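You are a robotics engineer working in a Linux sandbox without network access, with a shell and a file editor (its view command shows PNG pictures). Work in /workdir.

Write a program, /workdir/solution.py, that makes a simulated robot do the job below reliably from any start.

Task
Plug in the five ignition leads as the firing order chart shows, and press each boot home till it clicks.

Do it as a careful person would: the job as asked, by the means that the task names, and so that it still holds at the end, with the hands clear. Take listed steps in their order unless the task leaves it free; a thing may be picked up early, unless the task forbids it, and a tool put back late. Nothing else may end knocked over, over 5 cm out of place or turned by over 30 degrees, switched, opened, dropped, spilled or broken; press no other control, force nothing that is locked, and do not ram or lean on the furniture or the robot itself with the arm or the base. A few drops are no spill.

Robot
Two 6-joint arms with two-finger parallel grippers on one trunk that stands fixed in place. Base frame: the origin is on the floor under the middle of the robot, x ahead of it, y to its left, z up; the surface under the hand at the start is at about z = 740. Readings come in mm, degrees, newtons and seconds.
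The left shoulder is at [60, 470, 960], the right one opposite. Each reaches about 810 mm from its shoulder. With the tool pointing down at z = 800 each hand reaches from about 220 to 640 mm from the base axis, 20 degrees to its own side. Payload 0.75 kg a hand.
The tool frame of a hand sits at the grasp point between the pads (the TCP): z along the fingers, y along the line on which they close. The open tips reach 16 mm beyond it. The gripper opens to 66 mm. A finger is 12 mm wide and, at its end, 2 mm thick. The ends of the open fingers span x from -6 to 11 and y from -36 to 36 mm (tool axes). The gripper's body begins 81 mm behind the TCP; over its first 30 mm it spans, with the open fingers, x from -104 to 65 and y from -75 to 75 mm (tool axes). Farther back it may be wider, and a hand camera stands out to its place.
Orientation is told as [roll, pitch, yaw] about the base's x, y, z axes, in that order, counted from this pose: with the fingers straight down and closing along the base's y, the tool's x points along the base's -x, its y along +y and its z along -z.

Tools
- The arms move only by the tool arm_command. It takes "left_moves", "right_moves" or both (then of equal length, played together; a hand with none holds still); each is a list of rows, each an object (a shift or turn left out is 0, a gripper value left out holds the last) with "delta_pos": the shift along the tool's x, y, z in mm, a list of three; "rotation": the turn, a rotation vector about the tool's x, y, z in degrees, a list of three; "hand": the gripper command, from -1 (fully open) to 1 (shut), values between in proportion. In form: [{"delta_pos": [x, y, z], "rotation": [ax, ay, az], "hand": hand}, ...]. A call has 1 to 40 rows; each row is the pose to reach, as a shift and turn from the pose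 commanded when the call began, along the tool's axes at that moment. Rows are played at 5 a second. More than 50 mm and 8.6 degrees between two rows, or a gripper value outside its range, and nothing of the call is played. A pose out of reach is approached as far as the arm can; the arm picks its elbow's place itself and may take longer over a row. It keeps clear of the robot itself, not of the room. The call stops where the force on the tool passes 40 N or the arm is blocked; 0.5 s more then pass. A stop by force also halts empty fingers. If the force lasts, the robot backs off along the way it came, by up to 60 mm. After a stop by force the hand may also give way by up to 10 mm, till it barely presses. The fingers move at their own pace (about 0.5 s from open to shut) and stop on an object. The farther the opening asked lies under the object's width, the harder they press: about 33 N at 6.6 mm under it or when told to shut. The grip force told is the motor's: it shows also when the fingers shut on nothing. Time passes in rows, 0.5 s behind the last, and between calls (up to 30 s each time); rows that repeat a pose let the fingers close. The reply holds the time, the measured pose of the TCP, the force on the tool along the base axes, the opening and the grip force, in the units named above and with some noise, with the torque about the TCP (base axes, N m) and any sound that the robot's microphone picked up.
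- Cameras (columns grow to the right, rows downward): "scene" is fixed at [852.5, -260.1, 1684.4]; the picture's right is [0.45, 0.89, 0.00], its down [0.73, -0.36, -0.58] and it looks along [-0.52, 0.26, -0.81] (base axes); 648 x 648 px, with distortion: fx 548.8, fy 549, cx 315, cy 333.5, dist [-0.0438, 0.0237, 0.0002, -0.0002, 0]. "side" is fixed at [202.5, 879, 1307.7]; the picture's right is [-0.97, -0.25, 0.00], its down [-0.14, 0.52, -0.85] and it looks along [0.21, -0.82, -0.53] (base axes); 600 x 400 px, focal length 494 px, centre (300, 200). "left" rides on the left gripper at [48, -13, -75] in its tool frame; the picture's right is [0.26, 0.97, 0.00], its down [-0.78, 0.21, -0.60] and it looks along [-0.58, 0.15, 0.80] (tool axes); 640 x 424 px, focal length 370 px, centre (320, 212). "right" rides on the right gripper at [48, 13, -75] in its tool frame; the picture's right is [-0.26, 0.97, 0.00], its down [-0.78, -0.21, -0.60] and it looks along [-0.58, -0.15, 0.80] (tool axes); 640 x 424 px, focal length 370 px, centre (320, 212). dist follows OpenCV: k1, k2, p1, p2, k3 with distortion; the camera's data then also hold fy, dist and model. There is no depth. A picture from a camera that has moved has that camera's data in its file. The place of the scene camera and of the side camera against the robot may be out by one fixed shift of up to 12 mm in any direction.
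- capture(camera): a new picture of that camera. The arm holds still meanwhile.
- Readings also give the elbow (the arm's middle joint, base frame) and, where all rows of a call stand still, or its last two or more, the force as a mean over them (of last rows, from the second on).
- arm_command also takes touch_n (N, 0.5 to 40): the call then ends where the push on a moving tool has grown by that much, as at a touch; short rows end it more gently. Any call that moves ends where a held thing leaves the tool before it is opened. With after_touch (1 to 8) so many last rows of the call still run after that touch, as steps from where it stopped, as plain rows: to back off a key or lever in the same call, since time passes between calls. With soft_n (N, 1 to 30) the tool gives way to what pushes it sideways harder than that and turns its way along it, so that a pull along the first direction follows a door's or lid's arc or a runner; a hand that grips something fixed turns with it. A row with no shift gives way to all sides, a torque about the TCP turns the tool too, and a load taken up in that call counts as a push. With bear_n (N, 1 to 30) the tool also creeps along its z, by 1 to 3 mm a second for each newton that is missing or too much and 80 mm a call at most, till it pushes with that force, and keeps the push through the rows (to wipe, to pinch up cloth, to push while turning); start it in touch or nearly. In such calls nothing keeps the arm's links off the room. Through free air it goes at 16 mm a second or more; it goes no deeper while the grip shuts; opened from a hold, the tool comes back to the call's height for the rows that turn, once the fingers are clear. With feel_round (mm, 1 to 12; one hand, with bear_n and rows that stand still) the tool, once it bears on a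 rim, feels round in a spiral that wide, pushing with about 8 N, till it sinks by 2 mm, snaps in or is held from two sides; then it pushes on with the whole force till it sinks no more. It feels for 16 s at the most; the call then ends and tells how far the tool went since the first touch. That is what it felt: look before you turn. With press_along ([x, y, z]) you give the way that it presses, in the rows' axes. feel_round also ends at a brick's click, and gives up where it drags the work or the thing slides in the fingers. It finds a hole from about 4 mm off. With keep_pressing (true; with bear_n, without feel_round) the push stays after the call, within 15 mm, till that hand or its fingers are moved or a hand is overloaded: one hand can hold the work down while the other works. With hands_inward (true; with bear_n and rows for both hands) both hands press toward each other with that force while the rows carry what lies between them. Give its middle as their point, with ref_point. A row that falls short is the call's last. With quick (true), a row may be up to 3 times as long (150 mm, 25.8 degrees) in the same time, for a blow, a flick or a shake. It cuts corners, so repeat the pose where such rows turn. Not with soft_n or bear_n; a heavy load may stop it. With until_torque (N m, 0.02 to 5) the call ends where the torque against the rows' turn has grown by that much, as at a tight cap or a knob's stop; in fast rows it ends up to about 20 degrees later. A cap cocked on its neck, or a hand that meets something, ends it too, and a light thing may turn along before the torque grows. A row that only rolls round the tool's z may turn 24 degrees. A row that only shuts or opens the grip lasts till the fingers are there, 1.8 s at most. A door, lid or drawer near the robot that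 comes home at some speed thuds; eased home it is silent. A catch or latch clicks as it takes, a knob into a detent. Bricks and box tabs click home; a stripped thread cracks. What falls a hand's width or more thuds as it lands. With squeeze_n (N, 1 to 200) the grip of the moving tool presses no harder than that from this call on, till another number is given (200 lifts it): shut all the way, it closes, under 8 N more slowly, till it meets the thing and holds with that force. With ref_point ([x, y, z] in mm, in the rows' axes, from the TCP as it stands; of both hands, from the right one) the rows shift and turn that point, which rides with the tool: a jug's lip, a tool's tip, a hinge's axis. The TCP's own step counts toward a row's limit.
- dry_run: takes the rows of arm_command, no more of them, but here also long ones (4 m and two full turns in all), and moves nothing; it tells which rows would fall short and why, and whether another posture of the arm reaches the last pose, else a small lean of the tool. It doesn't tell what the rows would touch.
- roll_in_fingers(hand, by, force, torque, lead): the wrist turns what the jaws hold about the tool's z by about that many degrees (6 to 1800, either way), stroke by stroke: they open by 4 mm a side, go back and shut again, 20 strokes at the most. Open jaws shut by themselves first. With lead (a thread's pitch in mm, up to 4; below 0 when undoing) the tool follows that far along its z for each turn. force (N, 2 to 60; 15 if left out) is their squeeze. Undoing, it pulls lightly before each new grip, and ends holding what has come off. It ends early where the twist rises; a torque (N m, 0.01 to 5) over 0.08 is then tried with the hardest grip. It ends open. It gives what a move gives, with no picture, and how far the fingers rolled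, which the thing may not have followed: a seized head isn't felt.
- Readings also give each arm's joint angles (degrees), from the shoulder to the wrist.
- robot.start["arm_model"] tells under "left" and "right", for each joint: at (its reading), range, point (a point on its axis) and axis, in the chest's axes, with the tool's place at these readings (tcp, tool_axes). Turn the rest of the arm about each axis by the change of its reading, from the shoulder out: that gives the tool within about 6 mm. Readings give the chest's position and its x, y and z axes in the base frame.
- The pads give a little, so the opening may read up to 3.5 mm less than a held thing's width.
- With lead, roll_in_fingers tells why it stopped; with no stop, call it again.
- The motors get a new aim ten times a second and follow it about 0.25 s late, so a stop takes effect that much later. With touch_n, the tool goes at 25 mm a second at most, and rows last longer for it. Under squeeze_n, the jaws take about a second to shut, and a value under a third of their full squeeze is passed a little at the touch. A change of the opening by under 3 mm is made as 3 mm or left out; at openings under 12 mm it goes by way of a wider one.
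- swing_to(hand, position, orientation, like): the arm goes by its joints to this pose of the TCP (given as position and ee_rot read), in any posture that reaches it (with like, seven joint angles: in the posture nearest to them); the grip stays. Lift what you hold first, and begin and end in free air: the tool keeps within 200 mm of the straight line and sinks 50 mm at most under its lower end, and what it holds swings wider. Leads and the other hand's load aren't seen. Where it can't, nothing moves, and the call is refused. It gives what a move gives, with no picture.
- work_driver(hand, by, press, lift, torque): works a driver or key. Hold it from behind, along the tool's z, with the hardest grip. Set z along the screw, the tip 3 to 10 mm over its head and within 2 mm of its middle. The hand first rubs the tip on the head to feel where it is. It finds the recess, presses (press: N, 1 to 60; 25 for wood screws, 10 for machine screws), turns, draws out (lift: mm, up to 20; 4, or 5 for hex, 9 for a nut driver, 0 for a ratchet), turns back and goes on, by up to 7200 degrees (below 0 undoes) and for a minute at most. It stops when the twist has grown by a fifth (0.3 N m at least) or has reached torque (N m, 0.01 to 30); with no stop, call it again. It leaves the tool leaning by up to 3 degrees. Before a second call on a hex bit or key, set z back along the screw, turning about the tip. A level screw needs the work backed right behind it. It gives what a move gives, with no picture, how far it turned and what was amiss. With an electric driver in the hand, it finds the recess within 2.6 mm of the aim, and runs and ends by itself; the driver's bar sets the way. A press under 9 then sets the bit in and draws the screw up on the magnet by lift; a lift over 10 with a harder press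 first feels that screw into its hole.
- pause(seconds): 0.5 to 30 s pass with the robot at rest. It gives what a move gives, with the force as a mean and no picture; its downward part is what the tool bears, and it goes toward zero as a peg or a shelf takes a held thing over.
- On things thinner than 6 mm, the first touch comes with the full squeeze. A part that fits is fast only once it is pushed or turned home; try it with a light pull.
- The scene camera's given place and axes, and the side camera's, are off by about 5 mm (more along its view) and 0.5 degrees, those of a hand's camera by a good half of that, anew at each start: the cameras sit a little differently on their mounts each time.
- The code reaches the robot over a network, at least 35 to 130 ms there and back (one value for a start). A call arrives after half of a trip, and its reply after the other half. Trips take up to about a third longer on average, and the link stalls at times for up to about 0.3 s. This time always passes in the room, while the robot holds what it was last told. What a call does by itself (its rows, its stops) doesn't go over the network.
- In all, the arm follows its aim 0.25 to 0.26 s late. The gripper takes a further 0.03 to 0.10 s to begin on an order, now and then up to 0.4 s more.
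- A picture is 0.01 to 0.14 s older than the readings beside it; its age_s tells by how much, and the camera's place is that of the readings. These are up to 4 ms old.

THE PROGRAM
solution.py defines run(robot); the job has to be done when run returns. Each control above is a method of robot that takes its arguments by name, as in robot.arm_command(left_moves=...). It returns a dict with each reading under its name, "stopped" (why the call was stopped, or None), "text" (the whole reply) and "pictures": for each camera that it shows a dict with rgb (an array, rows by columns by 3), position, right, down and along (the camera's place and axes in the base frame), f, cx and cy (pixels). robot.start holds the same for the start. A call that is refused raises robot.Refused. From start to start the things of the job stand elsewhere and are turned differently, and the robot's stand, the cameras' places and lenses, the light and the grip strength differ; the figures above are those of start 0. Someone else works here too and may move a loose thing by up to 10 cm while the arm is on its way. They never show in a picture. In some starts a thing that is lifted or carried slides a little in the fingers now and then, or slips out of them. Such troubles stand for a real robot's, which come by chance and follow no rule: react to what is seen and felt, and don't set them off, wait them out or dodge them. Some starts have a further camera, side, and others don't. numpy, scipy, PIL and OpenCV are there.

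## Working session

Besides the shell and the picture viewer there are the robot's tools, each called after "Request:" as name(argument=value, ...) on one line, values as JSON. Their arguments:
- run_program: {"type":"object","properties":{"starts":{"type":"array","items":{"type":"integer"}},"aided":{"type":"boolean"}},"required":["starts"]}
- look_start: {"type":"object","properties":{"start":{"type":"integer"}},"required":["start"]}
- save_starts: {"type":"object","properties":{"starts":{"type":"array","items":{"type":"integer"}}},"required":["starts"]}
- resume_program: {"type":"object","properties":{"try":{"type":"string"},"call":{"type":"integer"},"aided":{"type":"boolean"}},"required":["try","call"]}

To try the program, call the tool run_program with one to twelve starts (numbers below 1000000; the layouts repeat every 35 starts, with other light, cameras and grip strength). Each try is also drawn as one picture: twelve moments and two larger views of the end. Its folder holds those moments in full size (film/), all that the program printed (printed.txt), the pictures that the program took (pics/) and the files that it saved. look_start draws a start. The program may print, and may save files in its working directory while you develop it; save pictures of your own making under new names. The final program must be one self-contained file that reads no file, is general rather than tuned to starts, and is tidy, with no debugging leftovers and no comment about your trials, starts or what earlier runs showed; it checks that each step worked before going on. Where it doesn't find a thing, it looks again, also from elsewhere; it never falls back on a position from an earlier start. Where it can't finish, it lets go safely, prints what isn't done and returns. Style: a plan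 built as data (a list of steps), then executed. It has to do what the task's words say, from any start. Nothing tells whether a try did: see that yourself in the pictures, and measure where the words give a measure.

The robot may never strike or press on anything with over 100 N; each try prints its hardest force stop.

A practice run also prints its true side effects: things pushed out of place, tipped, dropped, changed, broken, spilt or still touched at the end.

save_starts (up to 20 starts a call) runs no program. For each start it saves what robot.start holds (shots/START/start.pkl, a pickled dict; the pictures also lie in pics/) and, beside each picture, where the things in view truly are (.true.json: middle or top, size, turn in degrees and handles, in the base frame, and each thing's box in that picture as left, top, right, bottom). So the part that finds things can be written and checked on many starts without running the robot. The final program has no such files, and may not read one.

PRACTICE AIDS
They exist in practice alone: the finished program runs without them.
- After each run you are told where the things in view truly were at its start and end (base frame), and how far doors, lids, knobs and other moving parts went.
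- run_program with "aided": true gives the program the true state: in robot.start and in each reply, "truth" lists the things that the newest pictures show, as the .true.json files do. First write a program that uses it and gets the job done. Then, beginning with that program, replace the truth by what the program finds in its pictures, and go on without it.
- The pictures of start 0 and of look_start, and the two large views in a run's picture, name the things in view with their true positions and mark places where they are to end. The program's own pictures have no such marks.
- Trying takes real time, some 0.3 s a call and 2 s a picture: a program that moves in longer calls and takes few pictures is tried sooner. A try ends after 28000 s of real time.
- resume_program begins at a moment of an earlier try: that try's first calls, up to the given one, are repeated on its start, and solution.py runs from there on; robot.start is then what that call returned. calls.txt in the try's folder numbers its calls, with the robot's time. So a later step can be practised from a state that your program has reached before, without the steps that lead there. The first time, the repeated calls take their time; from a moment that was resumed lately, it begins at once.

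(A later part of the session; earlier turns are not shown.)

```bash
cd /workdir; cat src/f_job.py
```

```text
# -------------------------------------------------------------------- the job

# heading (toward the arm's own side), lean, camera distance
BEARING_VIEWS = ((-45, 5, 290), (-100, 5, 250), (-90, 40, 260), (-45, 30, 215), (5, 45, 235), (25, 5, 230),
                 (-30, -25, 220))
# Where the cameras look for loose boots: beside the engine, in front of it and farther out.
BESIDE = {"left": [(-50, 210), (-50, 340), (-50, 460)], "right": [(-50, -330), (-50, -460), (-50, -580)]}
IN_FRONT = {"left": [(-130, 100), (-140, 270), (-130, -30)], "right": [(-130, -200), (-140, -390), (-130, -70)]}
FARTHER = {"left": [(110, 280), (110, 420), (20, 30)], "right": [(110, -400), (110, -540), (20, -130)]}
SEARCH = {colour: {name: first[name] + second[name] + FARTHER[name] for name in FARTHER}
          for colour, first, second in (("red", BESIDE, IN_FRONT), ("black", IN_FRONT, BESIDE))}
# About where the other boot hangs when this one is held: ahead of, left of and above the hand.
HANG = {LONG: (90, 0, -215), SHORT: (105, 0, -305), BLACK: (180, 0, -175)}
# Views of a hanging boot: heading (toward the other hand), lean, distance, how far off the boot may be.
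WIDE_VIEWS = ((80, 40, 320, 150), (105, 40, 320, 150), (55, 40, 320, 150), (80, 25, 420, 200))
NEAR_VIEWS = ((60, 42, 220, 60), (105, 42, 220, 60), (82, 58, 220, 60), (125, 35, 220, 60), (40, 35, 220, 60))


def find_engine(pictures):
    """The base frame's pose in the engine's frame, from the fixed cameras."""
    found = [seek_engine_on_table(pictures[name]) for name in ("scene", "side") if name in pictures]
    found = sorted((pair for pair in found if pair[1].share > 0.3 and pair[1].count > 150), key=lambda pair: -pair[1].count)
    if not found:
        return None
    place = np.mean([T for T, _ in found if norm(T[:2, 3] - found[0][0][:2, 3]) < 50], axis=0)
    return inverse(pose(turn(Z * heading_of(place[:3, 0])), [*place[:2, 3], TABLE_Z]))


def free_flanks(view, boot, frame):
    """How far from a lying boot's axis there is nothing but table, on its narrower side."""
    offsets = np.arange(boot.radius + 2, 25)
    points = np.array([[[side * u, 0, h] for side in (1, -1) for h in range(-22, 0, 3)] for u in offsets])
    pixels = view.project(apply(frame, points))
    taken = (view.sample(pixels, view.colours["red"]) > 0.5) & view.shows(pixels)
    return offsets[np.argmax(np.r_[taken.sum(1)[:-1] > 1, True])]


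class Grasp(namedtuple("Grasp", "angle roll bite opening")):
    """A way to take a boot: its angle to the fingers, the hand's roll about it, its depth in the jaws, their opening."""

    @property
    def hold(self):
        return hold_for(self.angle, self.bite)

    def tool(self, frame, back=0):
        """The tool's pose at a boot with this frame, or this far short of it."""
        return frame @ nudge([0, 0, self.roll, 0, 0, 0]) @ shifted(inverse(self.hold), back * Y)

    def unlike(self, other):
        return np.abs(np.subtract(self, other)) @ [1, 0.5, 4, 0.3]


Side = namedtuple("Side", "rating frame grasp")


class Job:
    def __init__(self, robot):
        self.robot, self.random = robot, np.random.default_rng(0)
        self.arms, self.order, self.lead, self.seated, self.ends = [], [], None, {}, {}
        self.empty, self.failed, self.joins = Counter(), [], 0

    @property
    def done(self):
        return [lead for lead in LEADS if all(socket in self.seated for socket in lead.sockets)]

    def clicked(self, socket):
        return socket in self.seated and not self.seated[socket].stop_short

    # Getting about

    @property
    def solids(self):
        return [solid for socket, end in self.seated.items() for solid in seated_solids(end.boot, socket)]

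    @property
    def anchor(self):
        """Where a lead that is plugged in at one end is fast."""
        sockets = self.lead.sockets if self.lead else ()
        return next((SOCKETS[socket] + 60 * Z for socket in sockets if socket in self.seated), None)

    def room(self, arms, cables=()):
        return Room(arms, self.solids, [*map(arch_of, self.done), *cables], self.anchor, self.lead and self.lead.length)

    def travel(self, arms, choices, cables=(), tries=120):
        """Go through free air to the first choice (a goal for each arm) that can be reached; gives it, or None."""
        room = self.room(arms, cables)
        for goals in choices:
            route = room.route(goals, self.random, tries)
            if route:
                for arm in arms:
                    arm.way_out = None
                move(arms, route)
                for arm in arms:
                    if not arm.in_step:
                        arm.swing(arm.aim)
                return goals
        return None

    def try_to_go(self, arm, goals, cables=(), tries=120):
        reached = self.travel([arm], ([goal] for goal in goals), cables, tries)
        return reached and reached[0]

    def go(self, arm, goals, cables=()):
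        goal = self.try_to_go(arm, goals, cables)
        if goal is None:
            raise Trouble(f"the {arm.name} arm finds no free way")
        return goal

    @staticmethod
    def parking(arm):
        return pose(DOWN, apply(arm.base, arm.links.points[1]) + [270, -40 * arm.side, 70])

    def park(self, arm):
        if norm(arm.tool[:3, 3] - self.parking(arm)[:3, 3]) > 80:
            self.go(arm, [shifted(self.parking(arm), Z * up) for up in (0, 50)])

    def clear_hands(self):
        """Open each hand that holds no boot, draw it back the way it came and park it."""
        for arm in self.arms:
            if not arm.boot:
                if not arm.opening:
                    arm.grip(RELEASE)
                if arm.way_out is not None:
                    way_out, arm.way_out = arm.way_out, None
                    arm.move(way_out)
                self.park(arm)

    # Getting ready

    def find_bearings(self):
        pictures = self.robot.start["pictures"]
        base = find_engine(pictures)
        if base is None:
            base = find_engine(self.robot.capture(camera="scene")["pictures"])
        if base is None:
            raise Trouble("the engine is not to be seen")
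        self.arms = [Arm(self.robot, name, base) for name in ("left", "right")]
        self.arms[0].other, self.arms[1].other = self.arms[::-1]
        for arm in self.arms:
            arm.swing(arm.posture(self.parking(arm)))

    def calibrate(self, side):
        """Look at the engine from several sides to learn an arm's errors."""
        arm, target, hues = self.arms[side], np.array([30, (10, -95)[side], 65]), []
        for heading, lean, distance in BEARING_VIEWS:
            goals = (arm.aimed(leaning(arm.side * heading, lean + more), target, distance) for more in range(0, 45, 5))
            if self.try_to_go(arm, (goal for goal in goals if goal[2, 3] > 150), tries=12) is not None:
                arm.rest()
                if not arm.sightings:
                    arm.measure_mount()
                view = arm.look()
                fit = fit_engine(view, view.pose, (6, 4, 3, 2)) if len(arm.sightings) > 3 else seek_engine_from_hand(view)
                note("cal", arm.name, heading, lean, gap(view.pose, fit.pose), round(fit.count), round(fit.share, 2))
                if fit.share > 0.33 and fit.count > 70:
                    arm.learn(fit)
                    view.pose = fit.pose
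                    hues.append(view.table_hues())
        self.park(arm)
        if len(arm.sightings) < 4:
            raise Trouble(f"the {arm.name} hand's camera does not find the engine")
        arm.tan = np.median(np.concatenate(hues), axis=0)

    def choose_order(self):
        self.order = [(lead, ends) for lead, ends in arrange(self.arms, LEADS, []) if ends]
        note("order", [[(e.arm.name, e.socket, e.heading, e.angle) for e in ends] for _, ends in self.order])

    # Picking a lead up

    def spot(self, view, boot, ways, near=None, within=np.inf):
        """Loose boots in a picture."""
        def allowed(points):
            close = norm(points - near) < within if near is not None else True
            return close & (points[:, 2] > -15) & ~hidden(points + 2 * Z, view.eye, ENGINE.solids + self.solids)

        return [sighting for sighting in spot_boots(view, boot, ways, allowed)
                if least_distance(ENGINE.solids + self.solids, sighting.middle[None]) > 0]

    def spot_again(self, view, boot, frame, within):
        """The best sighting of a boot that was seen about here before."""
        place, found = apply(frame, -10 * Z), [sight_boot(view, boot, frame, [6, 10, 1, 8, 8, 8], 5)]
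        if found[0].score < 0.7:
            found += self.spot(view, boot, ANY_WAY, place, within)
        best = max(found, key=lambda s: s.score - norm(s.middle - place) / within / 3)
        note("refind", gap(frame, best.pose), [round(float(s.score), 2) for s in found])
        return best

    def survey(self, arm, target):
        """Look down on a part of the table; gives None if the arm cannot."""
        out = heading_of(np.subtract(target, apply(arm.base, arm.links.points[1])[:2]))
        goals = (arm.aimed(leaning(out * share, lean), [*target, 5], distance, 10)
                 for distance in (380, 450) for lean in (-22, -10, 0, 10, 25) for share in (0.3, 1))
        self.park(arm.other)
        arm.opening = OPEN
        return None if self.try_to_go(arm, goals, tries=30) is None else arm.look()

    def grasps(self, end, frame, liked):
        """The ways to take a boot that lies on something, those most like the given one first."""
        arm, middle = end.arm, apply(frame, -10 * Z)
        room, solids, floor = self.room([arm]), self.solids + [arm.slab], min(0, middle[2] - end.boot.radius)
        choices = product({*(end.angle + np.array([0, 3, 7, 12, 20])), 80, 90},
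                          {side * roll for side in (1, -1) for roll in (0, 8, 12, 16, 20, 25, 30, 40, 50, 75)},
                          (BITE, 6.5, 5, 3.8, 2.8), {liked.opening, 2 * end.boot.radius + 5.5})
        tried, cramped = set(), []
        for grasp in sorted((Grasp(*choice) for choice in choices), key=liked.unlike):
            key = grasp._replace(bite=0)
            if key in tried:
                continue
            tool, above = grasp.tool(frame), grasp.tool(frame, 75)
            hand = apply(tool, hand_points(2 * round(grasp.opening / 2), arm.side))
            if furniture_distance(hand, floor) > 0.4:
                tried.add(key)
                if min(furniture_distance(hand[norm(hand - tool[:3, 3]) > 45], floor), least_distance(solids, hand)) > 6:
                    ease, path = arm.follow([above, tool], arm.posture(above))
                    if ease > 0 and room.margins(path[:1]).min() > -15:
                        resting, moving = (arm.slab_gap(arm.command_for(path[-1], way), grasp.opening)
                                           for way in (0, np.sign(path[-1] - path[-2])))
                        if min(resting, moving) > 2:
                            yield grasp
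                        elif resting > 0:
                            cramped.append((-min(resting, moving), grasp))
        yield from (grasp for _, grasp in sorted(cramped))

    def failures_at(self, place):
        return sum(norm(place - other) < 20 for other in self.failed)

    def merit(self, end, view, sighting):
        """How good a boot is to pick up (0 to 1)."""
        best = Grasp(end.angle, 0, BITE, 28)
        grasp = next(self.grasps(end, sighting.pose, best), None)
        if grasp is None:
            return 0
        return (ramp(sighting.score, 0, 0.55) * (0.3 + 0.7 * ramp(free_flanks(view, end.boot, sighting.pose), 11, 18))
                * (1 - 0.6 * ramp(best.unlike(grasp), 0, 45)) * 0.4 ** self.failures_at(sighting.middle))

    def choose_boot(self, ends):
        """Look over the table for a handy boot; failing one, for any of this kind of lead that a hand can take."""
        colour, rated, views = ends[0].boot.colour, [(0, None, None)], []

        def rate(end, view, ways, worth):
            found = [(worth * self.merit(end, view, sighting), end, sighting) for sighting in self.spot(view, end.boot, ways)]
            note("survey", end.arm.name, end.boot.pin, [(round(m, 2), round(s.score, 2), s.middle) for m, _, s in found])
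            rated.extend(found)
            rated.sort(key=lambda choice: -choice[0])
            return bool(found)

        places = [(end, place) for places in zip(*(SEARCH[colour][end.arm.name] for end in ends[::-1]))
                  for end, place in zip(ends[::-1], places)]
        for k, (end, place) in enumerate(sorted(places, key=lambda choice: self.empty[colour, choice[1]])):
            view = self.survey(end.arm, place)
            self.empty[colour, place] += view is None or not rate(end, view, LYING, 1)
            views += [(end.arm, view)] if view else []
            if rated[0][0] > max(0.9 - 0.12 * k, 0.15):
                return rated[0][1:]
        for (arm, view), end in product(views, ends):
            rate(end._replace(arm=arm), view, ANY_WAY, 0.8 if end.arm is arm else 0.4)
        if rated[0][1] is None:
            raise Trouble(f"no {colour} boot lies within reach")
        return rated[0][1:]

    def fetch(self, lead, ends):
        """Pick up a lead of this kind; one that only the wrong hand can take is laid down elsewhere first."""
        self.lead = lead
        for _ in range(3):
            end, sighting = self.choose_boot(ends)
            try:
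                self.pick(end, sighting.pose)
            except Trouble:
                self.failed.append(sighting.middle)
                raise
            if any(end.arm is right.arm and end.boot is right.boot for right in ends):
                self.ends[end.arm] = next(right for right in ends if right.arm is end.arm)
                return
            self.let_go(end.arm)
        raise Trouble("the lead does not come to lie handy")

    def pick(self, end, frame):
        """Pick a lead up by this boot."""
        arm, boot, grasp = end.arm, end.boot, Grasp(end.angle, 0, BITE, 34)
        self.park(arm.other)
        for height, within in ((75, 60), (28, 20), (0, 0)):
            grasp = next(self.grasps(end, frame, grasp._replace(bite=BITE)), None)
            if grasp is None:
                raise Trouble("there is no room to take the boot")
            arm.opening = 34 if height == 75 else grasp.opening
            if height == 75 or norm(gap(arm.tool, grasp.tool(frame))[:3]) > 20:
                self.go(arm, [grasp.tool(frame, 75)])
            arm.way_out = grasp.tool(frame, 75)
            if height < 75:
                arm.settle(grasp.tool(frame, height), 1.5 if height or grasp.bite > 5 else 0.7)
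            if height:
                view = arm.look()
                seen = self.spot_again(view, boot, frame, within)
                if seen.score < 0.3:
                    raise Trouble("the boot is no longer where it was")
                frame = boot_pose(seen.pose[:3, 3], seen.pose[:3, 2])
< truncated lines 296-403 >
...olding]) for k in (0, -1)], 0)
                    behind = (tool - held)[:3, 3] @ turn(Z * facing(tool)) @ X  # how far the holder stands behind
                    spare = min(ease / 25, min(fixed, holder, apart) / 25 + 0.6, 1)
                    flaws = (0.13 * rubs + (angle - first) / (25 if end.boot is LONG else 60) + 0.5 * ramp(behind, 30, 130)
                             + 0.5 * ramp(-arches, 0, 35) + abs(facing(tool) + 75 * arm.side) / 400)
                    rated += [Side(spare - flaws, rolled, grasp)] * int(spare > 0)
                if not rubs:
                    break
        rated.sort(key=lambda side: -side.rating)
        note("sides", round(facing(held)), [(round(o[0], 2), round(heading_of(-o[1][:3, 1])), o[2].angle) for o in rated[:3]])
        return rated

    def bring_round(self, end):
        """Have the other hand shift and turn the lead till its hanging boot is handy; gives sightings and sides."""
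        arm, holder, meeting = end.arm, end.arm.other, self.meeting(end.arm.other)
        sightings = self.sight_hanging(arm, end.boot, meeting, WIDE_VIEWS, 0.45)
        for attempt in range(5):
            if not sightings:
                raise Trouble("the hanging boot is not to be seen")
            frame, cable, held = crossed(sightings), trace_cable(sightings), holder.tool
            sure, place, rated = attempt and len(sightings) == 2, apply(frame, -10 * Z), []
            sides = self.sides_to_take(end, frame, cable, held) if sure else []
            now = sides[0].rating if sides else -1
            note("hang offset", turn(-Z * facing(held)) @ (place - held[:3, 3]))
            for yaw in (0, 25, -25, 50, -50, 75, -75, 100, -100):
                if now > 0.7 or rated and rated[-1][0] > 0.8:
                    break
                motion = pose(turn(Z * yaw), meeting - turn(Z * yaw) @ place)
                rated += [(side.rating - abs(yaw) / 600, motion @ held)
                          for side in self.sides_to_take(end, motion @ frame, apply(motion, cable), motion @ held)[:1]]
            best = max([now] + [rating for rating, _ in rated])
            if now > max(best - 0.1 * attempt, 0.1):
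                return sightings, cable, sides[:6]
            if sure and best <= 0.1:
                break
            self.try_to_go(holder, [goal for _, goal in sorted(rated, key=lambda choice: -choice[0])], tries=30)
            holder.rest(1.5)
            sightings = self.sight_hanging(arm, end.boot, apply(holder.tool @ inverse(held), place), NEAR_VIEWS, np.inf)
        raise Trouble("the hanging boot does not come handy")

    def take(self, end):
        """Take the boot that hangs from the other hand."""
        arm, boot = end.arm, end.boot
        arm.opening = OPEN
        sightings, cable, sides = self.bring_round(end)
        goals, frame = [side.grasp.tool(side.frame, 70) for side in sides], sides[0].frame
        arm.opening = sides[0].grasp.opening
        arm.way_out = self.go(arm, goals, [cable, self.hanging_cable(arm.other, boot, frame), apply(frame, [boot.tip])])
        _, frame, grasp = next(side for side, goal in zip(sides, goals) if goal is arm.way_out)
        for back in (30, 0):
            near = self.spot_again(arm.look(), boot, frame, 25)
            if near.score > 0.7 and norm(near.middle - apply(frame, -10 * Z)) > 4:
                sightings = [near]
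            elif near.score > 0.4:
                sightings.append(near)
            seen = crossed(sightings)
            frame = boot_pose(seen[:3, 3], seen[:3, 2], frame[:3, 1])
            arm.settle(grasp.tool(frame, back), 1.5)
        for _ in range(2):
            near = self.spot_again(arm.look(), boot, frame, 25)
            if near.score < 0.4 or gap(frame, near.pose)[4] > -3.5:
                break
            # The gripper's motor has met the cable and pushes the boot away.
            grasp = grasp._replace(angle=grasp.angle + 4)
            arm.settle(grasp.tool(frame), 1.5)
        self.close(end, grasp.hold)
        arm.way_out = None

    def join(self, ends):
        """Get the lead's other end into the free hand."""
        held, free = sorted(ends, key=lambda end: not end.arm.boot)
        self.joins += 1
        if self.joins > 3:
            self.let_go(held.arm)
            raise Trouble("the lead has to be picked up anew")
        self.lift(held.arm)
        if self.joins > 1:
            self.shake(held.arm)
        self.present(held.arm, (15, -15, 35)[self.joins - 1])
        self.take(free)

    # Plugging in

    def ways_in(self, end):
        """The best ways to plug in a boot as the hand now holds it; lets go if there is none."""
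        arm, ways = end.arm, []
        steepest = 77 if arm.other.boot else 180  # a boot that the other hand can hold up again is not kept askew
        if self.measure_hold(arm) and bite_of(arm.hold) > 2.5 and angle_between(arm.hold[:3, 2], Z) < steepest:
            for stop_short in (0, 20) if end.boot is LONG else (0,):
                ways = ways or ranked((Way(end._replace(heading=end.heading + more, stop_short=stop_short), arm.hold)
                                       for more in (0, 4, -4, 8, -8, 16, -16, 30, -30)), self.done)
        note("ways", end.socket, [(w.end.heading, w.end.stop_short, round(w.rating(self.done), 2)) for w in ways[:3]],
             angle_between(arm.hold[:3, 2], Z), bite_of(arm.hold), inverse(arm.hold)[2, 3])
        if not ways:
            self.let_go(arm)
            raise Trouble(f"the boot sat badly in the {arm.name} hand")
        return sorted(ways, key=lambda way: abs(way.end.heading - end.heading) / 60 - way.rating(self.done))[:3]

    def approach(self, ends):
        """Bring the held boots near their sockets."""
        ends = sorted(ends, key=lambda end: -end.arm.tool[2, 3])
        arms = [end.arm for end in ends]
        for ways in zip(*((ways * 3)[:3] for ways in map(self.ways_in, ends))):
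            if self.travel(arms, [[socket_poses(way.end, way.end.arm.hold)[0] for way in ways]], tries=300):
                self.ends.update({way.end.arm: way.end for way in ways})
                return
        if len(arms) == 2:
            self.let_go(arms[0])
        raise Trouble("the boots cannot be brought to their sockets")

    def sight_socket(self, end):
        """From just over the socket, check the hold and see how far the socket is from where it should be."""
        arm, boot, before = end.arm, end.boot, end.arm.hold
        arm.settle(socket_poses(end, arm.hold)[1], 2)
        view = self.measure_hold(arm)
        if view is None or (np.abs(gap(before, arm.hold)) > [4, 4, 90, 4, 4, 4]).any():
            raise Trouble(f"the boot has slid in the {arm.name} hand")
        frame = arm.tool @ arm.hold
        view.cover(apply(frame, boot.outline(apply(inverse(frame), view.eye))[0]), 3)
        fit = fit_engine(view, view.pose, (8, 5, 3, 2, 2), 5)
        shift = apply(view.pose @ inverse(fit.pose), SOCKETS[end.socket]) - SOCKETS[end.socket]
        note("engine", gap(view.pose, fit.pose), round(fit.count), round(fit.share, 2), shift)
        return shift if fit.share > 0.25 and fit.count > 25 and norm(shift) < 6 else np.zeros(3)

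    def press(self, end, mouth):
        """Push the boot in at this place till it clicks or goes no deeper; gives where its tip has got to."""
        arm, boot, tip = end.arm, end.boot, apply(end.arm.hold, end.boot.tip)
        over = standing(mouth + Z * boot.pin, end.heading) @ inverse(arm.hold)
        if apply(arm.tool, tip)[2] > mouth[2]:
            arm.settle(shifted(over, 4 * Z), 0.7, tip)
        force, depth = 1, (mouth - apply(arm.tool, tip))[2]
        while "snap" not in arm.heard:
            if force > 38 or force > 9 and depth < 0.6 or force > 17 and depth < 2.5:
                break
            if end.stop_short and depth > boot.pin - end.stop_short - 3:
                break
            arm.push(shifted(over, -Z * min(depth + 4, boot.pin + 1)), tip, -force * Z)
            before, depth = depth, (mouth - apply(arm.tool, tip))[2]
            note(f"   push {force}", apply(arm.tool, tip) - mouth, arm.force)
            force += 4 * (depth < before + 1.5)
        return apply(arm.tool, tip)

    def plug(self, arm):
        """Plug in the boot that this hand holds; after a miss, try the likeliest place that is left."""
        end, misses = self.ends[arm], []
        ahead, socket = turn(Z * end.heading), SOCKETS[end.socket]
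        offsets = np.mgrid[-6:6.1:0.5, -4:4.1:0.5, 0:1].reshape(3, -1).T
        offsets = offsets[np.argsort(norm(offsets * [1, 1.4, 0]))] @ ahead.T
        arm.heard = ""
        try:
            for _ in range(8):
                mouth = socket + self.sight_socket(end) - 1.0 * ahead[:, 0]
                if end.boot is LONG and Way(end, arm.hold).rating(self.done) < 0.05:
                    end = end._replace(stop_short=20)
                offset = next((c for c in offsets if all(norm((c - miss)[:2]) > 2.2 for miss in misses)), offsets[0])
                stop = self.press(end, mouth + offset) - mouth
                note("pressed", end.socket, offset, stop, ahead.T @ stop, arm.heard)
                if "snap" in arm.heard or stop[2] < -FIRM:
                    return
                arm.move(shifted(arm.tool, Z * (8 - stop[2])))
                misses.append(stop)
            raise Trouble(f"the boot does not find {end.socket}")
        finally:
            self.withdraw(end)

    def withdraw(self, end):
        """Leave a boot that stands in its socket, and note how far it is short of home; lift any other."""
        arm, clicked = end.arm, "snap" in end.arm.heard
        depth = SOCKETS[end.socket][2] - apply(arm.tool @ arm.hold, end.boot.tip)[2]
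        if clicked or depth > FIRM:
            self.seated[end.socket] = end._replace(stop_short=0 if clicked else max(end.boot.pin - depth, 1))
            arm.boot, arm.way_out = None, shifted(arm.tool, 45 * turn(Z * end.heading) @ -X + 25 * Z)
            arm.play([arm.command_for(arm.q)] * 2)
            self.clear_hands()
        else:
            self.seated.pop(end.socket, None)
            arm.move(shifted(arm.tool, Z * max(0, 25 + depth)))

    def take_standing(self, end):
        """Close the hand round a boot that stands in its socket."""
        arm, hold, up = end.arm, hold_for(end.angle, BITE), self.seated[end.socket].stop_short
        arm.opening, arm.heard = RELEASE, ""
        arm.way_out = self.go(arm, [socket_poses(end._replace(stop_short=up), hold)[3]])
        view, frames = arm.look(), [standing(SOCKETS[end.socket] + Z * (up + more), end.heading) for more in (0, -4, 4, 8)]
        fit = max((fit_boot(view, end.boot, frame, [1, 1, 1, 1.5, 1.5, 3]) for frame in frames), key=lambda f: f.count)
        seen = fit.share > 0.25
        note("standing", up, gap(frames[0], fit.pose), round(fit.count), round(fit.share, 2))
        arm.settle((standing(fit.pose[:3, 3], end.heading) if seen else frames[0]) @ inverse(hold), 1)
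        try:
            self.close(end, hold)
        except Trouble:
            if not seen:
                del self.seated[end.socket]
            raise

    def press_home(self, end):
        """If a boot has not clicked yet, take it anew and press it on."""
        if self.clicked(end.socket):
            return
        self.take_standing(end)
        try:
            self.press(end, np.r_[apply(end.arm.tool @ end.arm.hold, end.boot.tip)[:2], SOCKETS[end.socket][2]])
        finally:
            self.withdraw(end)
        if not self.clicked(end.socket):
            raise Trouble(f"the boot does not click in {end.socket}")

    def unplug(self, end):
        """Draw a boot out again, so that its lead can be held up anew."""
        self.take_standing(end)
        arm, start = end.arm, end.arm.tool
        try:
            for force in range(4, 38, 3):
                arm.push(shifted(start, 2 * Z), apply(arm.hold, end.boot.tip), force * Z)
                if "pop" in arm.heard or arm.tool[2, 3] > start[2, 3] + 10:
                    break
        finally:
            if "pop" in arm.heard:
                del self.seated[end.socket]
            else:
                arm.boot = None
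        if not arm.boot:
            raise Trouble(f"the boot does not come out of {end.socket}")
        arm.move(shifted(start, Z * (end.boot.pin + 45)))
        self.try_to_go(arm, (shifted(start, Z * up) for up in (460, 390, 320)))

    # The plan

    def steps_for(self, lead, ends):
        """The steps that are left for one lead, as things stand."""
        loose = [end for end in ends if end.socket not in self.seated]
        held = [end for end in loose if end.arm.boot and lead is self.lead]
        steps = [(self.press_home, end) for end in ends if end not in loose]
        if len(loose) == 1 and not held:
            steps.append((self.unplug, next(end for end in ends if end not in loose)))
            loose = ends
        elif loose and not held:
            steps.append((self.fetch, lead, ends))
        if len(held) < len(loose):
            steps.append((self.join, ends))
        if loose:
            steps.append((self.approach, loose))
        for end in loose:
            steps += [(self.plug, end.arm), (self.press_home, end)]
        return [Step(lead.name, step[0], step[1:]) for step in steps]

    def plan(self, given_up):
        """All the steps that are left."""
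        steps = [Step("the hands", self.clear_hands, ())]
        steps += [Step("the hands", self.let_go, (arm,)) for arm in self.arms if arm.boot and self.lead.name in given_up]
        for lead, ends in self.order:
            if lead.name not in given_up:
                steps += self.steps_for(lead, ends)
        return steps


Step = namedtuple("Step", "topic action arguments")
PATIENCE = 12  # how often one topic may go wrong


def execute(steps):
    """Run steps in turn; gives the topic of one that went wrong, or None."""
    for step in steps:
        note("==", step.topic, step.action.__name__)
        try:
            step.action(*step.arguments)
        except Trouble as trouble:
            print(f"{step.topic}: {trouble}")
            return step.topic
    return None


def run(robot):
    job = Job(robot)
    preparation = [Step("the engine", job.find_bearings, ()), Step("the left arm", job.calibrate, (0,)),
                   Step("the right arm", job.calibrate, (1,)), Step("the order", job.choose_order, ())]
    if all(any(execute([step]) is None for _ in range(3)) for step in preparation):
        setbacks = Counter()
        while setbacks["the hands"] < PATIENCE:
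            topic = execute(job.plan([topic for topic in setbacks if setbacks[topic] >= PATIENCE]))
            if topic is None:
                break
            setbacks[topic] += 1
    missing = [socket for socket in SOCKETS if not job.clicked(socket)]
    print("Not plugged in: " + ", ".join(missing) if missing else "All five leads are plugged in.")
```

```bash
cd /workdir; cat src/d_arm.py src/e_room.py
```

```text
# ---------------------------------------------------------------------- arms

OPEN = 66.0
NO_PUSH = (np.zeros(3), np.zeros(3))  # a point and a force in the tool's frame
# One finger as seen in the tool's frame, with its pad at y = 0.
FINGER = np.array([(-5, 1, 16), (7.5, 0.7, 16), (7.5, 3, 16), (-5, 3, 16),
                   (-22, 4, -55), (29, 4, -45), (29, 19, -50), (-22, 19, -55)], float)


def fingers(width):
    return [(FINGER + Y * width / 2) * [1, side, 1] for side in (1, -1)]


def block(low, high, spacing=13):
    """Points on the faces of a box."""
    grid = np.stack(np.meshgrid(*[np.linspace(a, b, int((b - a) / spacing) + 2) for a, b in zip(low, high)],
                                indexing="ij"), -1)
    face = np.ones(grid.shape[:3], bool)
    face[1:-1, 1:-1, 1:-1] = False
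    return grid[face]


MOTOR, RAIL = Box((-104, -22, -120), (-55, 22, -84)), Box((-18, -75, -99), (18, 75, -73))
SLAB = Box((-260, -600, 770), (180, 600, 830))  # carries the arms and may overhang the table; in the base frame


@lru_cache(None)
def hand_points(width, side):
    """Points on a hand in its tool frame: fingers, rail, camera, bracket and motor."""
    rings = [finger[:4] * (1 - t) + finger[4:] * t for finger in fingers(width) for t in np.linspace(0, 1.35, 13)]
    return np.concatenate(rings + [(ring + np.roll(ring, 1, 0)) / 2 for ring in rings] + [
        block(*RAIL, 9), block((18, -13 * side - 12, -95), (65, -13 * side + 12, -72)), block(*MOTOR),
        block((-32, -32, -200), (32, 32, -99), 25)])


def hold_for(angle, bite):
    """A boot's frame in the tool's, held at this angle to the fingers and this far in from their corner."""
    along, out = turn(Y * angle) @ Z, turn(Y * angle) @ -X
    return pose(np.c_[-Y, -out, along], (FINGER[0] @ out - bite) * out + 19.5 * along)


def bite_of(hold):
    return -apply(inverse(hold), FINGER[0])[1]


def squared_hold(hold):
    """The same hold, with the boot's frame rolled to lie square to the fingers."""
    return boot_pose(hold[:3, 3], hold[:3, 2], np.cross(hold[:3, 2], -Y))


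class Linkage:
    """An arm's six joints, as the robot describes them."""

    USED = [0, 1, 3, 4, 5, 6]
    MASSES = np.array([0, 0.8, 0.32, 0.41, 0.12, 0.62])  # kg
    GIVE = np.array([0.4, 0.15, 0.17, 0.65, 0.47, 1.0])  # degrees per N m
    FRICTION = np.array([0.29, 0.1, 0.45, 0.13, 0.13, 0.3])  # degrees

    def __init__(self, model, chest):
        self.at, self.range = np.array(model["at"])[self.USED], np.array(model["range"])[self.USED]
        self.points = apply(chest, np.array(model["point"])[self.USED])
        self.axes = unit(np.array(model["axis"])[self.USED]) @ chest[:3, :3].T
        self.home = chest @ pose(squared_up(np.array(model["tool_axes"]).T), model["tcp"])

    def chain(self, q):
        """The tool's pose and each joint's point and axis."""
        T, points, axes = np.eye(4), np.empty((6, 3)), np.empty((6, 3))
        for k, R in enumerate(turn(self.axes * (q - self.at)[:, None])):
            points[k], axes[k] = apply(T, self.points[k]), T[:3, :3] @ self.axes[k]
            T = T @ pose(R, self.points[k] - R @ self.points[k])
        return T @ self.home, points, axes

    def tool(self, q):
        return self.chain(q)[0]

    def solve(self, goal, q):
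        """The joint angles near q that come nearest to the goal, and whether they reach it."""
        for _ in range(30):
            T, points, axes = self.chain(q)
            miss = np.r_[3 * turn_of(goal[:3, :3] @ T[:3, :3].T), goal[:3, 3] - T[:3, 3]]
            if np.abs(miss).max() < 0.02:
                return q, True
            J = np.vstack([3 * axes.T, np.radians(np.cross(axes, T[:3, 3] - points).T)])
            step = np.linalg.solve(J.T @ J + 0.003 * np.eye(6), J.T @ miss)
            q = q + step / max(1, np.abs(step).max() / 15)
        return q, False

    def ease(self, q):
        """Degrees to spare before a joint limit, the stretched elbow or the straight wrist."""
        return min((q - self.range[:, 0]).min() - 2, (self.range[:, 1] - q).min() - 2, q[2] - 24, q[4] - 9)

    def lead(self, q, way, push):
        """How far the soft joints' commands must lead to bear the arm, move it this way and push so."""
        T, points, axes = self.chain(q)
        middles = np.array([points[0], 0.3 * points[1] + 0.7 * points[2], *(points[2:5] + points[3:]) / 2,
                            apply(T, [-12, 0, -100])])

        def torques(places, forces):
            return np.einsum("jkd,jd->jk", np.cross(places - points[:, None], forces), axes) / 1000

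        weight = np.triu(torques(middles, np.outer(self.MASSES, 9.81 * Z))).sum(1)
        pushing = torques(apply(T, push[0])[None], T[:3, :3] @ push[1])[:, 0]
        friction = self.FRICTION + [0, 0.09 * abs(weight[1] + pushing[1]), 0, 0, 0, 0]
        return self.GIVE * (weight + pushing) + way * friction


class Arm:
    """An arm that learns from its views of the engine where its tool truly is."""

    # How far off the joint readings, the camera's mount and the base may be.
    DOUBT = np.array([1.5, 0.6, 0.8, 3, 2, 3] + [0.25] * 3 + [3] * 3 + [0.15, 0.15, 0.5] + [16] * 3)

    def __init__(self, robot, name, base):
        start = robot.start
        self.robot, self.name, self.side, self.base = robot, name, 1 if name == "left" else -1, base
        self.links = Linkage(start["arm_model"][name], pose(np.array(start["chest axes"]).T, start["chest position"]))
        self.errors, self.sightings, self.tan = np.zeros(18), [], None
        self.opening, self.boot, self.hold, self.other = OPEN, None, None, None
        self.way_out, self.heard = None, ""
        self.trim = np.zeros((2, 6))
        self.read(start)
        self.command, self.in_step = self.told, False
        self.mount = inverse(self.told) @ given_pose(start["pictures"][name])

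    # What the readings tell

    def read(self, reply):
        axes = Rotation.from_euler("xyz", reply[self.name + "_ee_rot"], degrees=True).as_matrix() @ DOWN
        self.told = pose(axes, reply[self.name + "_position"])
        self.q = self.links.solve(self.told, np.array(reply[self.name + "_joint angles"])[Linkage.USED])[0]
        self.width = reply[self.name + "_grip_width"]
        self.force = np.array(reply.get(self.name + "_mean force", reply[self.name + "_force"]))

    def call(self, control, **arguments):
        """Use one of the robot's controls and note whether both hands still hold what they held."""
        arms, trouble = (self, self.other), None
        try:
            reply = getattr(self.robot, control)(**arguments)
            self.heard += str(reply.get("heard") or "")
            for arm in arms:
                arm.read(reply)
            if reply["stopped"] or any("out of reach" in key for key in reply):
                trouble = f"the {self.name} arm was stopped: {reply['stopped'] or 'out of reach'}"
        except self.robot.Refused as refusal:
            trouble = f"the {self.name} arm refused: {refusal}"
        for arm in arms:
            if trouble and (arm is self or arm.name + "_moves" in arguments):
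                arm.command, arm.in_step = arm.command_for(arm.q), False
        for arm in arms:
            if arm.boot and arm.width < 2:
                arm.boot, trouble = None, f"the boot slipped out of the {arm.name} hand"
        if trouble:
            raise Trouble(trouble)

    def true_tool(self, q, errors=None):
        errors = self.errors if errors is None else errors
        return nudge(errors[12:]) @ self.base @ self.links.tool(q + errors[:6])

    @property
    def slab(self):
        return Box(*apply(nudge(self.errors[12:]) @ self.base, SLAB))

    def true_mount(self, errors=None):
        return self.mount @ nudge((self.errors if errors is None else errors)[6:12])

    @property
    def tool(self):
        return self.true_tool(self.q)

    def joints_for(self, goal, q=None):
        """The joint readings at which the tool truly is at the goal, and whether it gets there."""
        goal = inverse(nudge(self.errors[12:]) @ self.base) @ goal
        q, reached = self.links.solve(goal, (self.q if q is None else q) + self.errors[:6])
        return q - self.errors[:6], reached

    def follow(self, poses, q):
        """The least ease and the joint angles along straight moves through the poses; -1 if the arm cannot follow."""
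        path = [] if q is None else [q]
        for T, in sweep([[T] for T in poses], 40, 10):
            q, reached = self.joints_for(T, q) if path else (None, False)
            if not reached:
                return -1, []
            path.append(q)
        return min(self.links.ease(q) for q in path), path

    def posture(self, goal):
        """The joint angles at a goal that is come to with the fingers down, or None."""
        shoulder = apply(self.base, self.links.points[1])
        out = (goal[:3, 3] - shoulder) * [1, 1, 0]
        start = pose(leaning(heading_of(out), 0), shoulder + 380 * unit(out))
        q = self.joints_for(start, np.array([-self.side * heading_of(out), 10, 85, 0, 85, 0]))[0]
        for T, in sweep([[start], [goal]], 150, 15):
            q, reached = self.joints_for(T, q)
        return q if reached and self.links.ease(q) > 0 else None

    def points(self, q, width=None):
        """Points on the hand and the links."""
        T, joints, _ = self.links.chain(q + self.errors[:6])
        ends = joints[[1, 2, 4]]
        spines = [a + np.linspace(0, 1.1, 10)[:, None] * (b - a) for a, b in zip(ends, ends[1:])]
        links = [(spine[:, None] + circle(np.zeros(3), unit(spine[1] - spine[0]), 42, 50)[0]).reshape(-1, 3)
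                 for spine in spines]
        hand = apply(T, hand_points(2 * round((self.width if width is None else width) / 2), self.side))
        return apply(nudge(self.errors[12:]) @ self.base, np.concatenate([hand] + links))

    # Looking

    def measure_mount(self):
        """Note where the camera is said to sit on the tool; the arm must be at rest."""
        self.mount = inverse(self.told) @ given_pose(self.robot.capture(camera=self.name)["pictures"][self.name])

    def look(self):
        picture = self.robot.capture(camera=self.name)["pictures"][self.name]
        self.q = self.links.solve(given_pose(picture) @ inverse(self.mount), self.q)[0]
        view = View(picture, self.tool @ self.true_mount(), self.tan)
        for finger in fingers(self.width):
            view.cover(apply(self.tool, finger), 5 if len(self.sightings) > 3 else 14)
        return view

    def learn(self, fit):
        """Refine the arm's errors by one more sighting of the engine."""
        spread = np.linalg.inv(fit.information / 4 + 1e-4 * np.eye(6)) + np.diag([0.04] * 3 + [0.2] * 3) ** 2
        self.sightings.append((self.q, fit.pose, np.linalg.cholesky(np.linalg.inv(spread)).T))

        def misses(errors):
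            mount = self.true_mount(errors)
            return np.concatenate([weight @ gap(camera, self.true_tool(q, errors) @ mount)
                                   for q, camera, weight in self.sightings])

        for _ in range(3):
            miss, J = slopes(misses, self.errors)
            weight = np.repeat(1 / (1 + (miss.reshape(-1, 6) ** 2).sum(1) / 40), 6)
            self.errors = self.errors - np.linalg.solve(J.T @ (weight[:, None] * J) + np.diag(self.DOUBT ** -2),
                                                        J.T @ (weight * miss) + self.errors / self.DOUBT ** 2)

    def aimed(self, axes, target, distance, pixel_rise=14):
        """The tool pose with these axes whose camera sees the target clear of the fingers."""
        mount = self.true_mount()
        way = axes @ mount[:3, :3] @ turn(X * pixel_rise) @ Z
        return pose(axes, np.asarray(target) - way * distance - axes @ mount[:3, 3])

    # Moving

    def slab_gap(self, command, opening):
        """What a commanded pose has to spare before the robot finds it too near its own slab."""
        hand = apply(command, hand_points(2 * round(opening / 2), self.side))
        return min(SLAB.distance(hand).min() - 4, SLAB.distance(apply(command, -123 * Z)) - 82)

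    def rows(self, commands):
        return [{"rotation": step[:3].tolist(), "delta_pos": step[3:].tolist(), "hand": 1 - 2 * self.opening / OPEN}
                for step in (gap(self.command, T) for T in commands)]

    def command_for(self, q, way=0, push=NO_PUSH):
        """What to command so that the joints, moving this way (-1 to 1 each), come to q."""
        trim = self.trim[0] * (1 - way) / 2 + self.trim[1] * (1 + way) / 2
        return self.links.tool(q + self.links.lead(q, way, push) + trim)

    def bold_command(self, q, way):
        """The command that makes up for as much of the friction as the slab allows."""
        commands = (self.command_for(q, share * way) for share in (1, 0.7, 0.4))
        return next((T for T in commands if self.slab_gap(T, self.opening) > 0), self.command_for(q))

    def commands_along(self, poses):
        """The commands that lead through these poses and come to rest at the last."""
        path = [self.q]
        for T in poses:
            path.append(self.joints_for(T, path[-1])[0])
        if len(path) > 3:
            path[-1:] = [path[-1] + share * (path[-2] - path[-1]) for share in (0.4, 0.1, 0)]
        ways = np.clip(np.diff(path, axis=0) / 0.04, -1, 1)
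        self.way, self.aim = ways[-1], path[-1]
        commands = [self.bold_command(q, way) for q, way in zip(path[1:], ways)]
        return commands + [commands[-1]] * 2 + [self.command_for(path[-1])]

    def play(self, commands):
        play([self], [[T] for T in commands])

    def move(self, goal):
        move([self], [[goal]])

    def settle(self, goal, within=0.6, point=(0, 0, 0)):
        """Move to the goal and correct what friction leaves, until this point of the tool is there."""
        for _ in range(6):
            self.move(goal)
            if norm(apply(self.tool, point) - apply(goal, point)) < within:
                break
            miss = np.clip(self.aim - self.q, -0.4, 0.4)
            self.trim = np.clip(self.trim + 0.8 * miss * [self.way < -0.5, self.way > 0.5], -0.5, 0.5)

    def push(self, goal, point, force):
        """Command a pose close by, and this force at a point of the tool."""
        q = self.joints_for(goal)[0]
        way = np.clip((self.joints_for(shifted(goal, 10 * unit(force)))[0] - q) / 0.3, -1, 1)
        self.play([self.command_for(q, way, (point, goal[:3, :3].T @ force))] * 3)

    def swing(self, q):
        """Go by the joints; afterwards the commanded pose is known exactly."""
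        self.command, self.in_step = self.command_for(q), True
        angles = Rotation.from_matrix(self.command[:3, :3] @ DOWN).as_euler("xyz", degrees=True)
        self.call("swing_to", hand=self.name, position=self.command[:3, 3].tolist(), orientation=angles.tolist(),
                  like=np.insert(q, 2, 0).tolist())

    def grip(self, opening):
        self.opening, self.boot = opening, None
        self.play([self.command] * 5)

    def rest(self, seconds=0.5):
        self.call("pause", seconds=seconds)


def play(arms, commands):
    """Play poses that are given in the robot's own terms, one for each arm at a time."""
    commands = list(sweep([[arm.command for arm in arms], *commands], 49, 8.4))
    for first in range(0, len(commands), 40):
        moves = {}
        for arm, batch in zip(arms, zip(*commands[first:first + 40])):
            moves[arm.name + "_moves"], arm.command = arm.rows(batch), batch[-1]
        arms[0].call("arm_command", **moves)


def move(arms, stations):
    """Move the tools along straight lines through the stations and let them stand at the last."""
    paths = zip(*sweep([[arm.tool for arm in arms], *stations], 33, 6))
    play(arms, zip(*(arm.commands_along(path) for arm, path in zip(arms, paths))))
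# --------------------------------------------------------------- finding ways

Lead = namedtuple("Lead", "name boots sockets length")
# A short boot goes in first, since it is the easier one to draw out again.
LEADS = [Lead(f"red lead {n}", (SHORT, LONG), (f"tower {n}", f"well {n}"), 430) for n in WELLS]
LEADS.append(Lead("black lead", (BLACK, BLACK), ("coil", "centre tower"), 275))

# One end of a lead: the hand that plugs it in, with what heading and at what angle to the fingers.
# A hand that holds its boot askew may have to stop short of home and take it anew.
End = namedtuple("End", "boot socket arm heading angle stop_short", defaults=[0])
RELEASE = 28  # the opening with which a hand leaves a plugged boot
FIRM = 7  # how deep a boot has to be in its socket to stand by itself
BITE = 7.5  # how far in from the fingers' corner a boot's axis lies
ANGLES = {LONG.pin: (49, 52), SHORT.pin: (55, 60)}  # between the fingers and a boot, by the length of its pin


def cable_of(lead):
    return cable_between(*zip(lead.boots, (standing(SOCKETS[socket]) for socket in lead.sockets)), lead.length)


@lru_cache(None)
def arch_of(lead):
    """Points that fill the arch of a plugged lead."""
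    return np.concatenate([np.linspace(point, [*point[:2], 110], 8) for point in cable_of(lead)])


def least_distance(solids, points):
    return min((solid.distance(points).min(initial=np.inf) for solid in solids), default=np.inf)


def furniture_distance(points, floor=0.0):
    """How near the points come to the engine, the table and the chart that leans back behind the engine."""
    behind = points[np.abs(points[:, 1] + 80) < 330]
    chart = 0.9 * (155 + 0.5 * behind[:, 2] - behind[:, 0]).min(initial=np.inf) if len(behind) else np.inf
    return min(ENGINE.distance(points).min(), points[:, 2].min() - floor, chart)


def socket_poses(end, hold):
    """The tool's poses short of the socket, over it and with the boot home."""
    home = standing(SOCKETS[end.socket], end.heading) @ inverse(hold)
    back = turn(Z * end.heading) @ -X
    return (shifted(home, Z * (end.boot.pin + 40) + 40 * back), shifted(home, Z * (end.boot.pin + 10)),
            shifted(home, Z * end.stop_short), shifted(home, Z * (25 + end.stop_short) + 45 * back))


class Way:
    """One way for a hand to plug in an end, rated by how much it has to spare (1 is plenty, 0 nothing)."""

    def __init__(self, end, hold):
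        self.end, self.spare, self.rooms = end, -1, {}
        arm, poses = end.arm, socket_poses(end, hold)
        ease, path = arm.follow(poses, arm.posture(poses[0]))
        if ease < 0:
            return
        hands = np.concatenate([arm.points(q, RELEASE) for q in path])
        pins = np.linspace(*(apply(T @ hold, end.boot.tip) for T in poses[:2]), 5)
        points, self.hands = np.r_[hands[norm(hands - SOCKETS[end.socket]) > 26], pins], hands[::7]
        self.points = points[(norm(points[:, :2] - [50, -60]) < 240) & (points[:, 2] < 340)]
        self.parts = ease, furniture_distance(points)
        self.spare = min(ease / 14, (furniture_distance(points) - 2) / 9, arm.slab.distance(hands).min() / 20 - 1, 1)

    def rating(self, leads):
        """The rating once these leads are in."""
        for lead in leads:
            if lead.name not in self.rooms and self.spare > 0:
                solids = [solid for end in zip(lead.boots, lead.sockets) for solid in seated_solids(*end)]
                self.rooms[lead.name] = ((least_distance(solids, self.points) - 2) / 10,
                                         cKDTree(cable_of(lead)).query(self.points)[0].min())
        rooms = [self.rooms[lead.name] for lead in leads if self.spare > 0]
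        crowding = sum(0.1 * (1 - ramp(cable, 5, 40)) for _, cable in rooms)
        spare = min([self.spare] + [boots for boots, _ in rooms])
        return spare * (1 - crowding) if spare > 0 else spare


def headings_for(arm):
    return -arm.side * np.arange(-30, 121, 7.5)


def ranked(ways, leads):
    """The ways that work once these leads are in, best first."""
    return sorted((way for way in ways if way.rating(leads) > 0), key=lambda way: -way.rating(leads))


def arrange(arms, leads, done):
    """The order of the leads and the ways of plugging them in that leave the most to spare."""
    ways = {}
    for lead, k, arm in product(leads, (0, 1), arms):
        boot, socket = lead.boots[k], lead.sockets[k]
        ways[socket, arm] = ranked((Way(End(boot, socket, arm, heading, angle), hold_for(angle, BITE))
                                    for heading in headings_for(arm) for angle in ANGLES[boot.pin]), [])

    @lru_cache(None)
    def apart(a, b):
        return ramp(cKDTree(a.hands).query(b.hands, distance_upper_bound=90)[0].min(), 40, 80)

    @lru_cache(None)
    def best_pair(lead, before):
        leads, best = done + list(before), (np.inf, None)
        for hands in (arms, arms[::-1]):
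            for pair in product(*(ranked(ways[choice], leads)[:6] for choice in zip(lead.sockets, hands))):
                cost = sum(1 / way.rating(leads) + 0.002 * abs(way.end.heading + 55 * way.end.arm.side) for way in pair)
                if cost < best[0] and apart(*pair) > 0 and cost / apart(*pair) < best[0]:
                    best = cost / apart(*pair), [way.end for way in pair]
        return best

    def steps(order):
        return [best_pair(lead, frozenset(order[:k])) for k, lead in enumerate(order)]

    order = min(permutations(leads), key=lambda order: sum(cost for cost, _ in steps(order)))
    return [(lead, ends) for lead, (_, ends) in zip(order, steps(order))]


class Room:
    """What stands in the way of one or both arms. A held lead ends in the other hand, at the anchor, or dangles."""

    VIAS = ((0.1, 0.9), (0.5,), (0, 1), (0, 0.5, 1), (0, 0.5), (0.5, 1), (0,), (1,))
    DANGLING = np.array([(150, 0, 0), (190, 0, -100), (150, 50, -200), (150, -50, -200), (120, 50, -280), (120, -50, -280)])

    def __init__(self, arms, solids, cables, anchor, length):
        self.arms, self.solids, self.anchor, self.length = arms, solids + [arms[0].slab], anchor, length
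        self.still = cKDTree(arms[0].other.points(arms[0].other.q))
        self.cables = cKDTree(np.concatenate([[(0, 0, -100)], *cables]))

    def holders(self, qs):
        """The arms that hold a boot, each with its tool's pose."""
        moving = dict(zip(self.arms, qs))
        return [(arm, arm.true_tool(moving.get(arm, arm.q))) for arm in (self.arms[0], self.arms[0].other) if arm.boot]

    def span(self, qs):
        """The slack in a lead that is fast at both ends, and where each hand has the far end (0 is straight ahead)."""
        holders = self.holders(qs)
        ends = [apply(tool @ arm.hold, arm.boot.tail - 30 * Z) for arm, tool in holders]
        ends += [] if self.anchor is None else [self.anchor]
        if len(ends) < 2:
            return 1000, np.zeros(1)
        bearings = [heading_of(far - near) - facing(tool) for (_, tool), near, far in zip(holders, ends, ends[::-1])]
        return self.length - 85 - norm(ends[0] - ends[1]), wrapped(np.array(bearings))

    def margins(self, qs):
        """Millimetres to spare: from each arm to fixed things and to cables, between the arms, in the held lead."""
        margins, bodies, slack = [], [], self.span(qs)[0]
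        for arm, q in zip(self.arms, qs):
            points = arm.points(q)
            if arm.boot:
                points = np.r_[points, apply(arm.true_tool(q) @ arm.hold, [arm.boot.tip, arm.boot.tip / 2])]
            margins += [min(furniture_distance(points), least_distance(self.solids, points[points[:, 2] < 220])) - 20,
                        min(self.cables.query(points, distance_upper_bound=70)[0].min(), 70) - 35]
            bodies.append(points)
        other = self.still if len(bodies) == 1 else cKDTree(bodies[1])
        return np.array(margins + [min(other.query(bodies[0], distance_upper_bound=80)[0].min(), 80) - 45, slack])

    def crowding(self, qs, margins):
        """How likely a cable is brushed, snagged or strained."""
        cables, holders = margins[1:-2:2], self.holders(qs)
        total = (4 - ramp(cables, -30, 30) - 3 * ramp(cables, -35, -20)).sum() + 1 - ramp(margins[-1], -10, 40)
        if len(holders) == 1 and self.anchor is None and self.arms[0].boot:
            lead = holders[0][1][:3, 3] + self.DANGLING @ turn(Z * facing(holders[0][1])).T
            lead[:, 2] = np.maximum(lead[:, 2], 60)
            total += 2 - 2 * ramp(min(furniture_distance(lead), self.cables.query(lead)[0].min()), 10, 50)
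        return total

    def cost(self, stations, least, limit):
        """The cost of moving through the stations; infinite if a margin is too small or the lead winds round a hand."""
        total, qs = 0, [arm.q for arm in self.arms]
        eases, bearings = [min(arm.links.ease(arm.q) - 1, 0) for arm in self.arms], self.span(qs)[1]
        widest = np.maximum(np.abs(bearings) + 5, 145)
        for poses in sweep(stations, 40, 10):
            before, (qs, reached) = qs, zip(*(arm.joints_for(T, q) for arm, T, q in zip(self.arms, poses, qs)))
            if not all(reached) or any(arm.links.ease(q) < ease for arm, q, ease in zip(self.arms, qs, eases)):
                return np.inf
            margins, bearings = self.margins(qs), bearings + wrapped(self.span(qs)[1] - bearings)
            total += 10 + 0.3 * np.abs(np.subtract(qs, before)).max() + 40 * self.crowding(qs, margins)
            if (margins < least(poses)).any() or (np.abs(bearings) > widest).any() or total > limit:
                return np.inf
        return total

    @staticmethod
    def via(start, goal, share, spread, random):
        """A random pose on the way from start to goal; at either end it lies back along the fingers."""
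        if share in (0, 1):
            back = (start, goal)[share] @ nudge([0, 0, 0, 0, 0, -random.uniform(0, 130)])
            return shifted(back, Z * random.uniform(0, 90))
        T = blend(start, goal, share)
        if random.random() < 0.5:
            T = pose(leaning(facing(T) + random.normal(0, 15 * spread), random.uniform(0, 45)), T[:3, 3])
        return shifted(T, random.normal(0, 50 * spread, 3) + Z * random.uniform(0, 160))

    def route(self, goals, random, tries):
        """Stations that lead to the goals through free air, or None."""
        starts, qs = [arm.tool for arm in self.arms], [arm.posture(goal) for arm, goal in zip(self.arms, goals)]
        if any(q is None for q in qs):
            return None
        ends = (starts, self.margins([arm.q for arm in self.arms])), (goals, self.margins(qs))
        if (ends[1][1] < [-18, -35] * len(qs) + [-20, -25]).any():
            return None

        def least(poses):
            """Margins may be short at either end of the way, but have to grow with the distance from it."""
            bounds = [margins + rate * np.r_[np.repeat([norm((A - B)[:3, 3]) for A, B in zip(poses, end)], 2), 0, 0]
                      for end, margins in ends]
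            return np.minimum(np.min(bounds, axis=0) - 4, 0)

        best, lowest, found = None, np.inf, 0
        for k in range(tries):
            rate, shares = 0.2 - 0.2 * ramp(k, 0.4 * tries, 0.8 * tries), self.VIAS[k % len(self.VIAS)] if k else ()
            vias = [[self.via(A, B, share, min(k / 30, 1.5), random) for A, B in zip(starts, goals)] for share in shares]
            cost = self.cost([starts, *vias, goals], least, lowest)
            if cost < lowest:
                best, lowest, found = [*vias, goals], cost, found or k + 1
            if best and (k > found + 60 * len(qs) or lowest < 16 * len([*sweep([starts, goals], 40, 10)])):
                break
        note("route", [arm.name for arm in self.arms], found, k, lowest)
        return best
```

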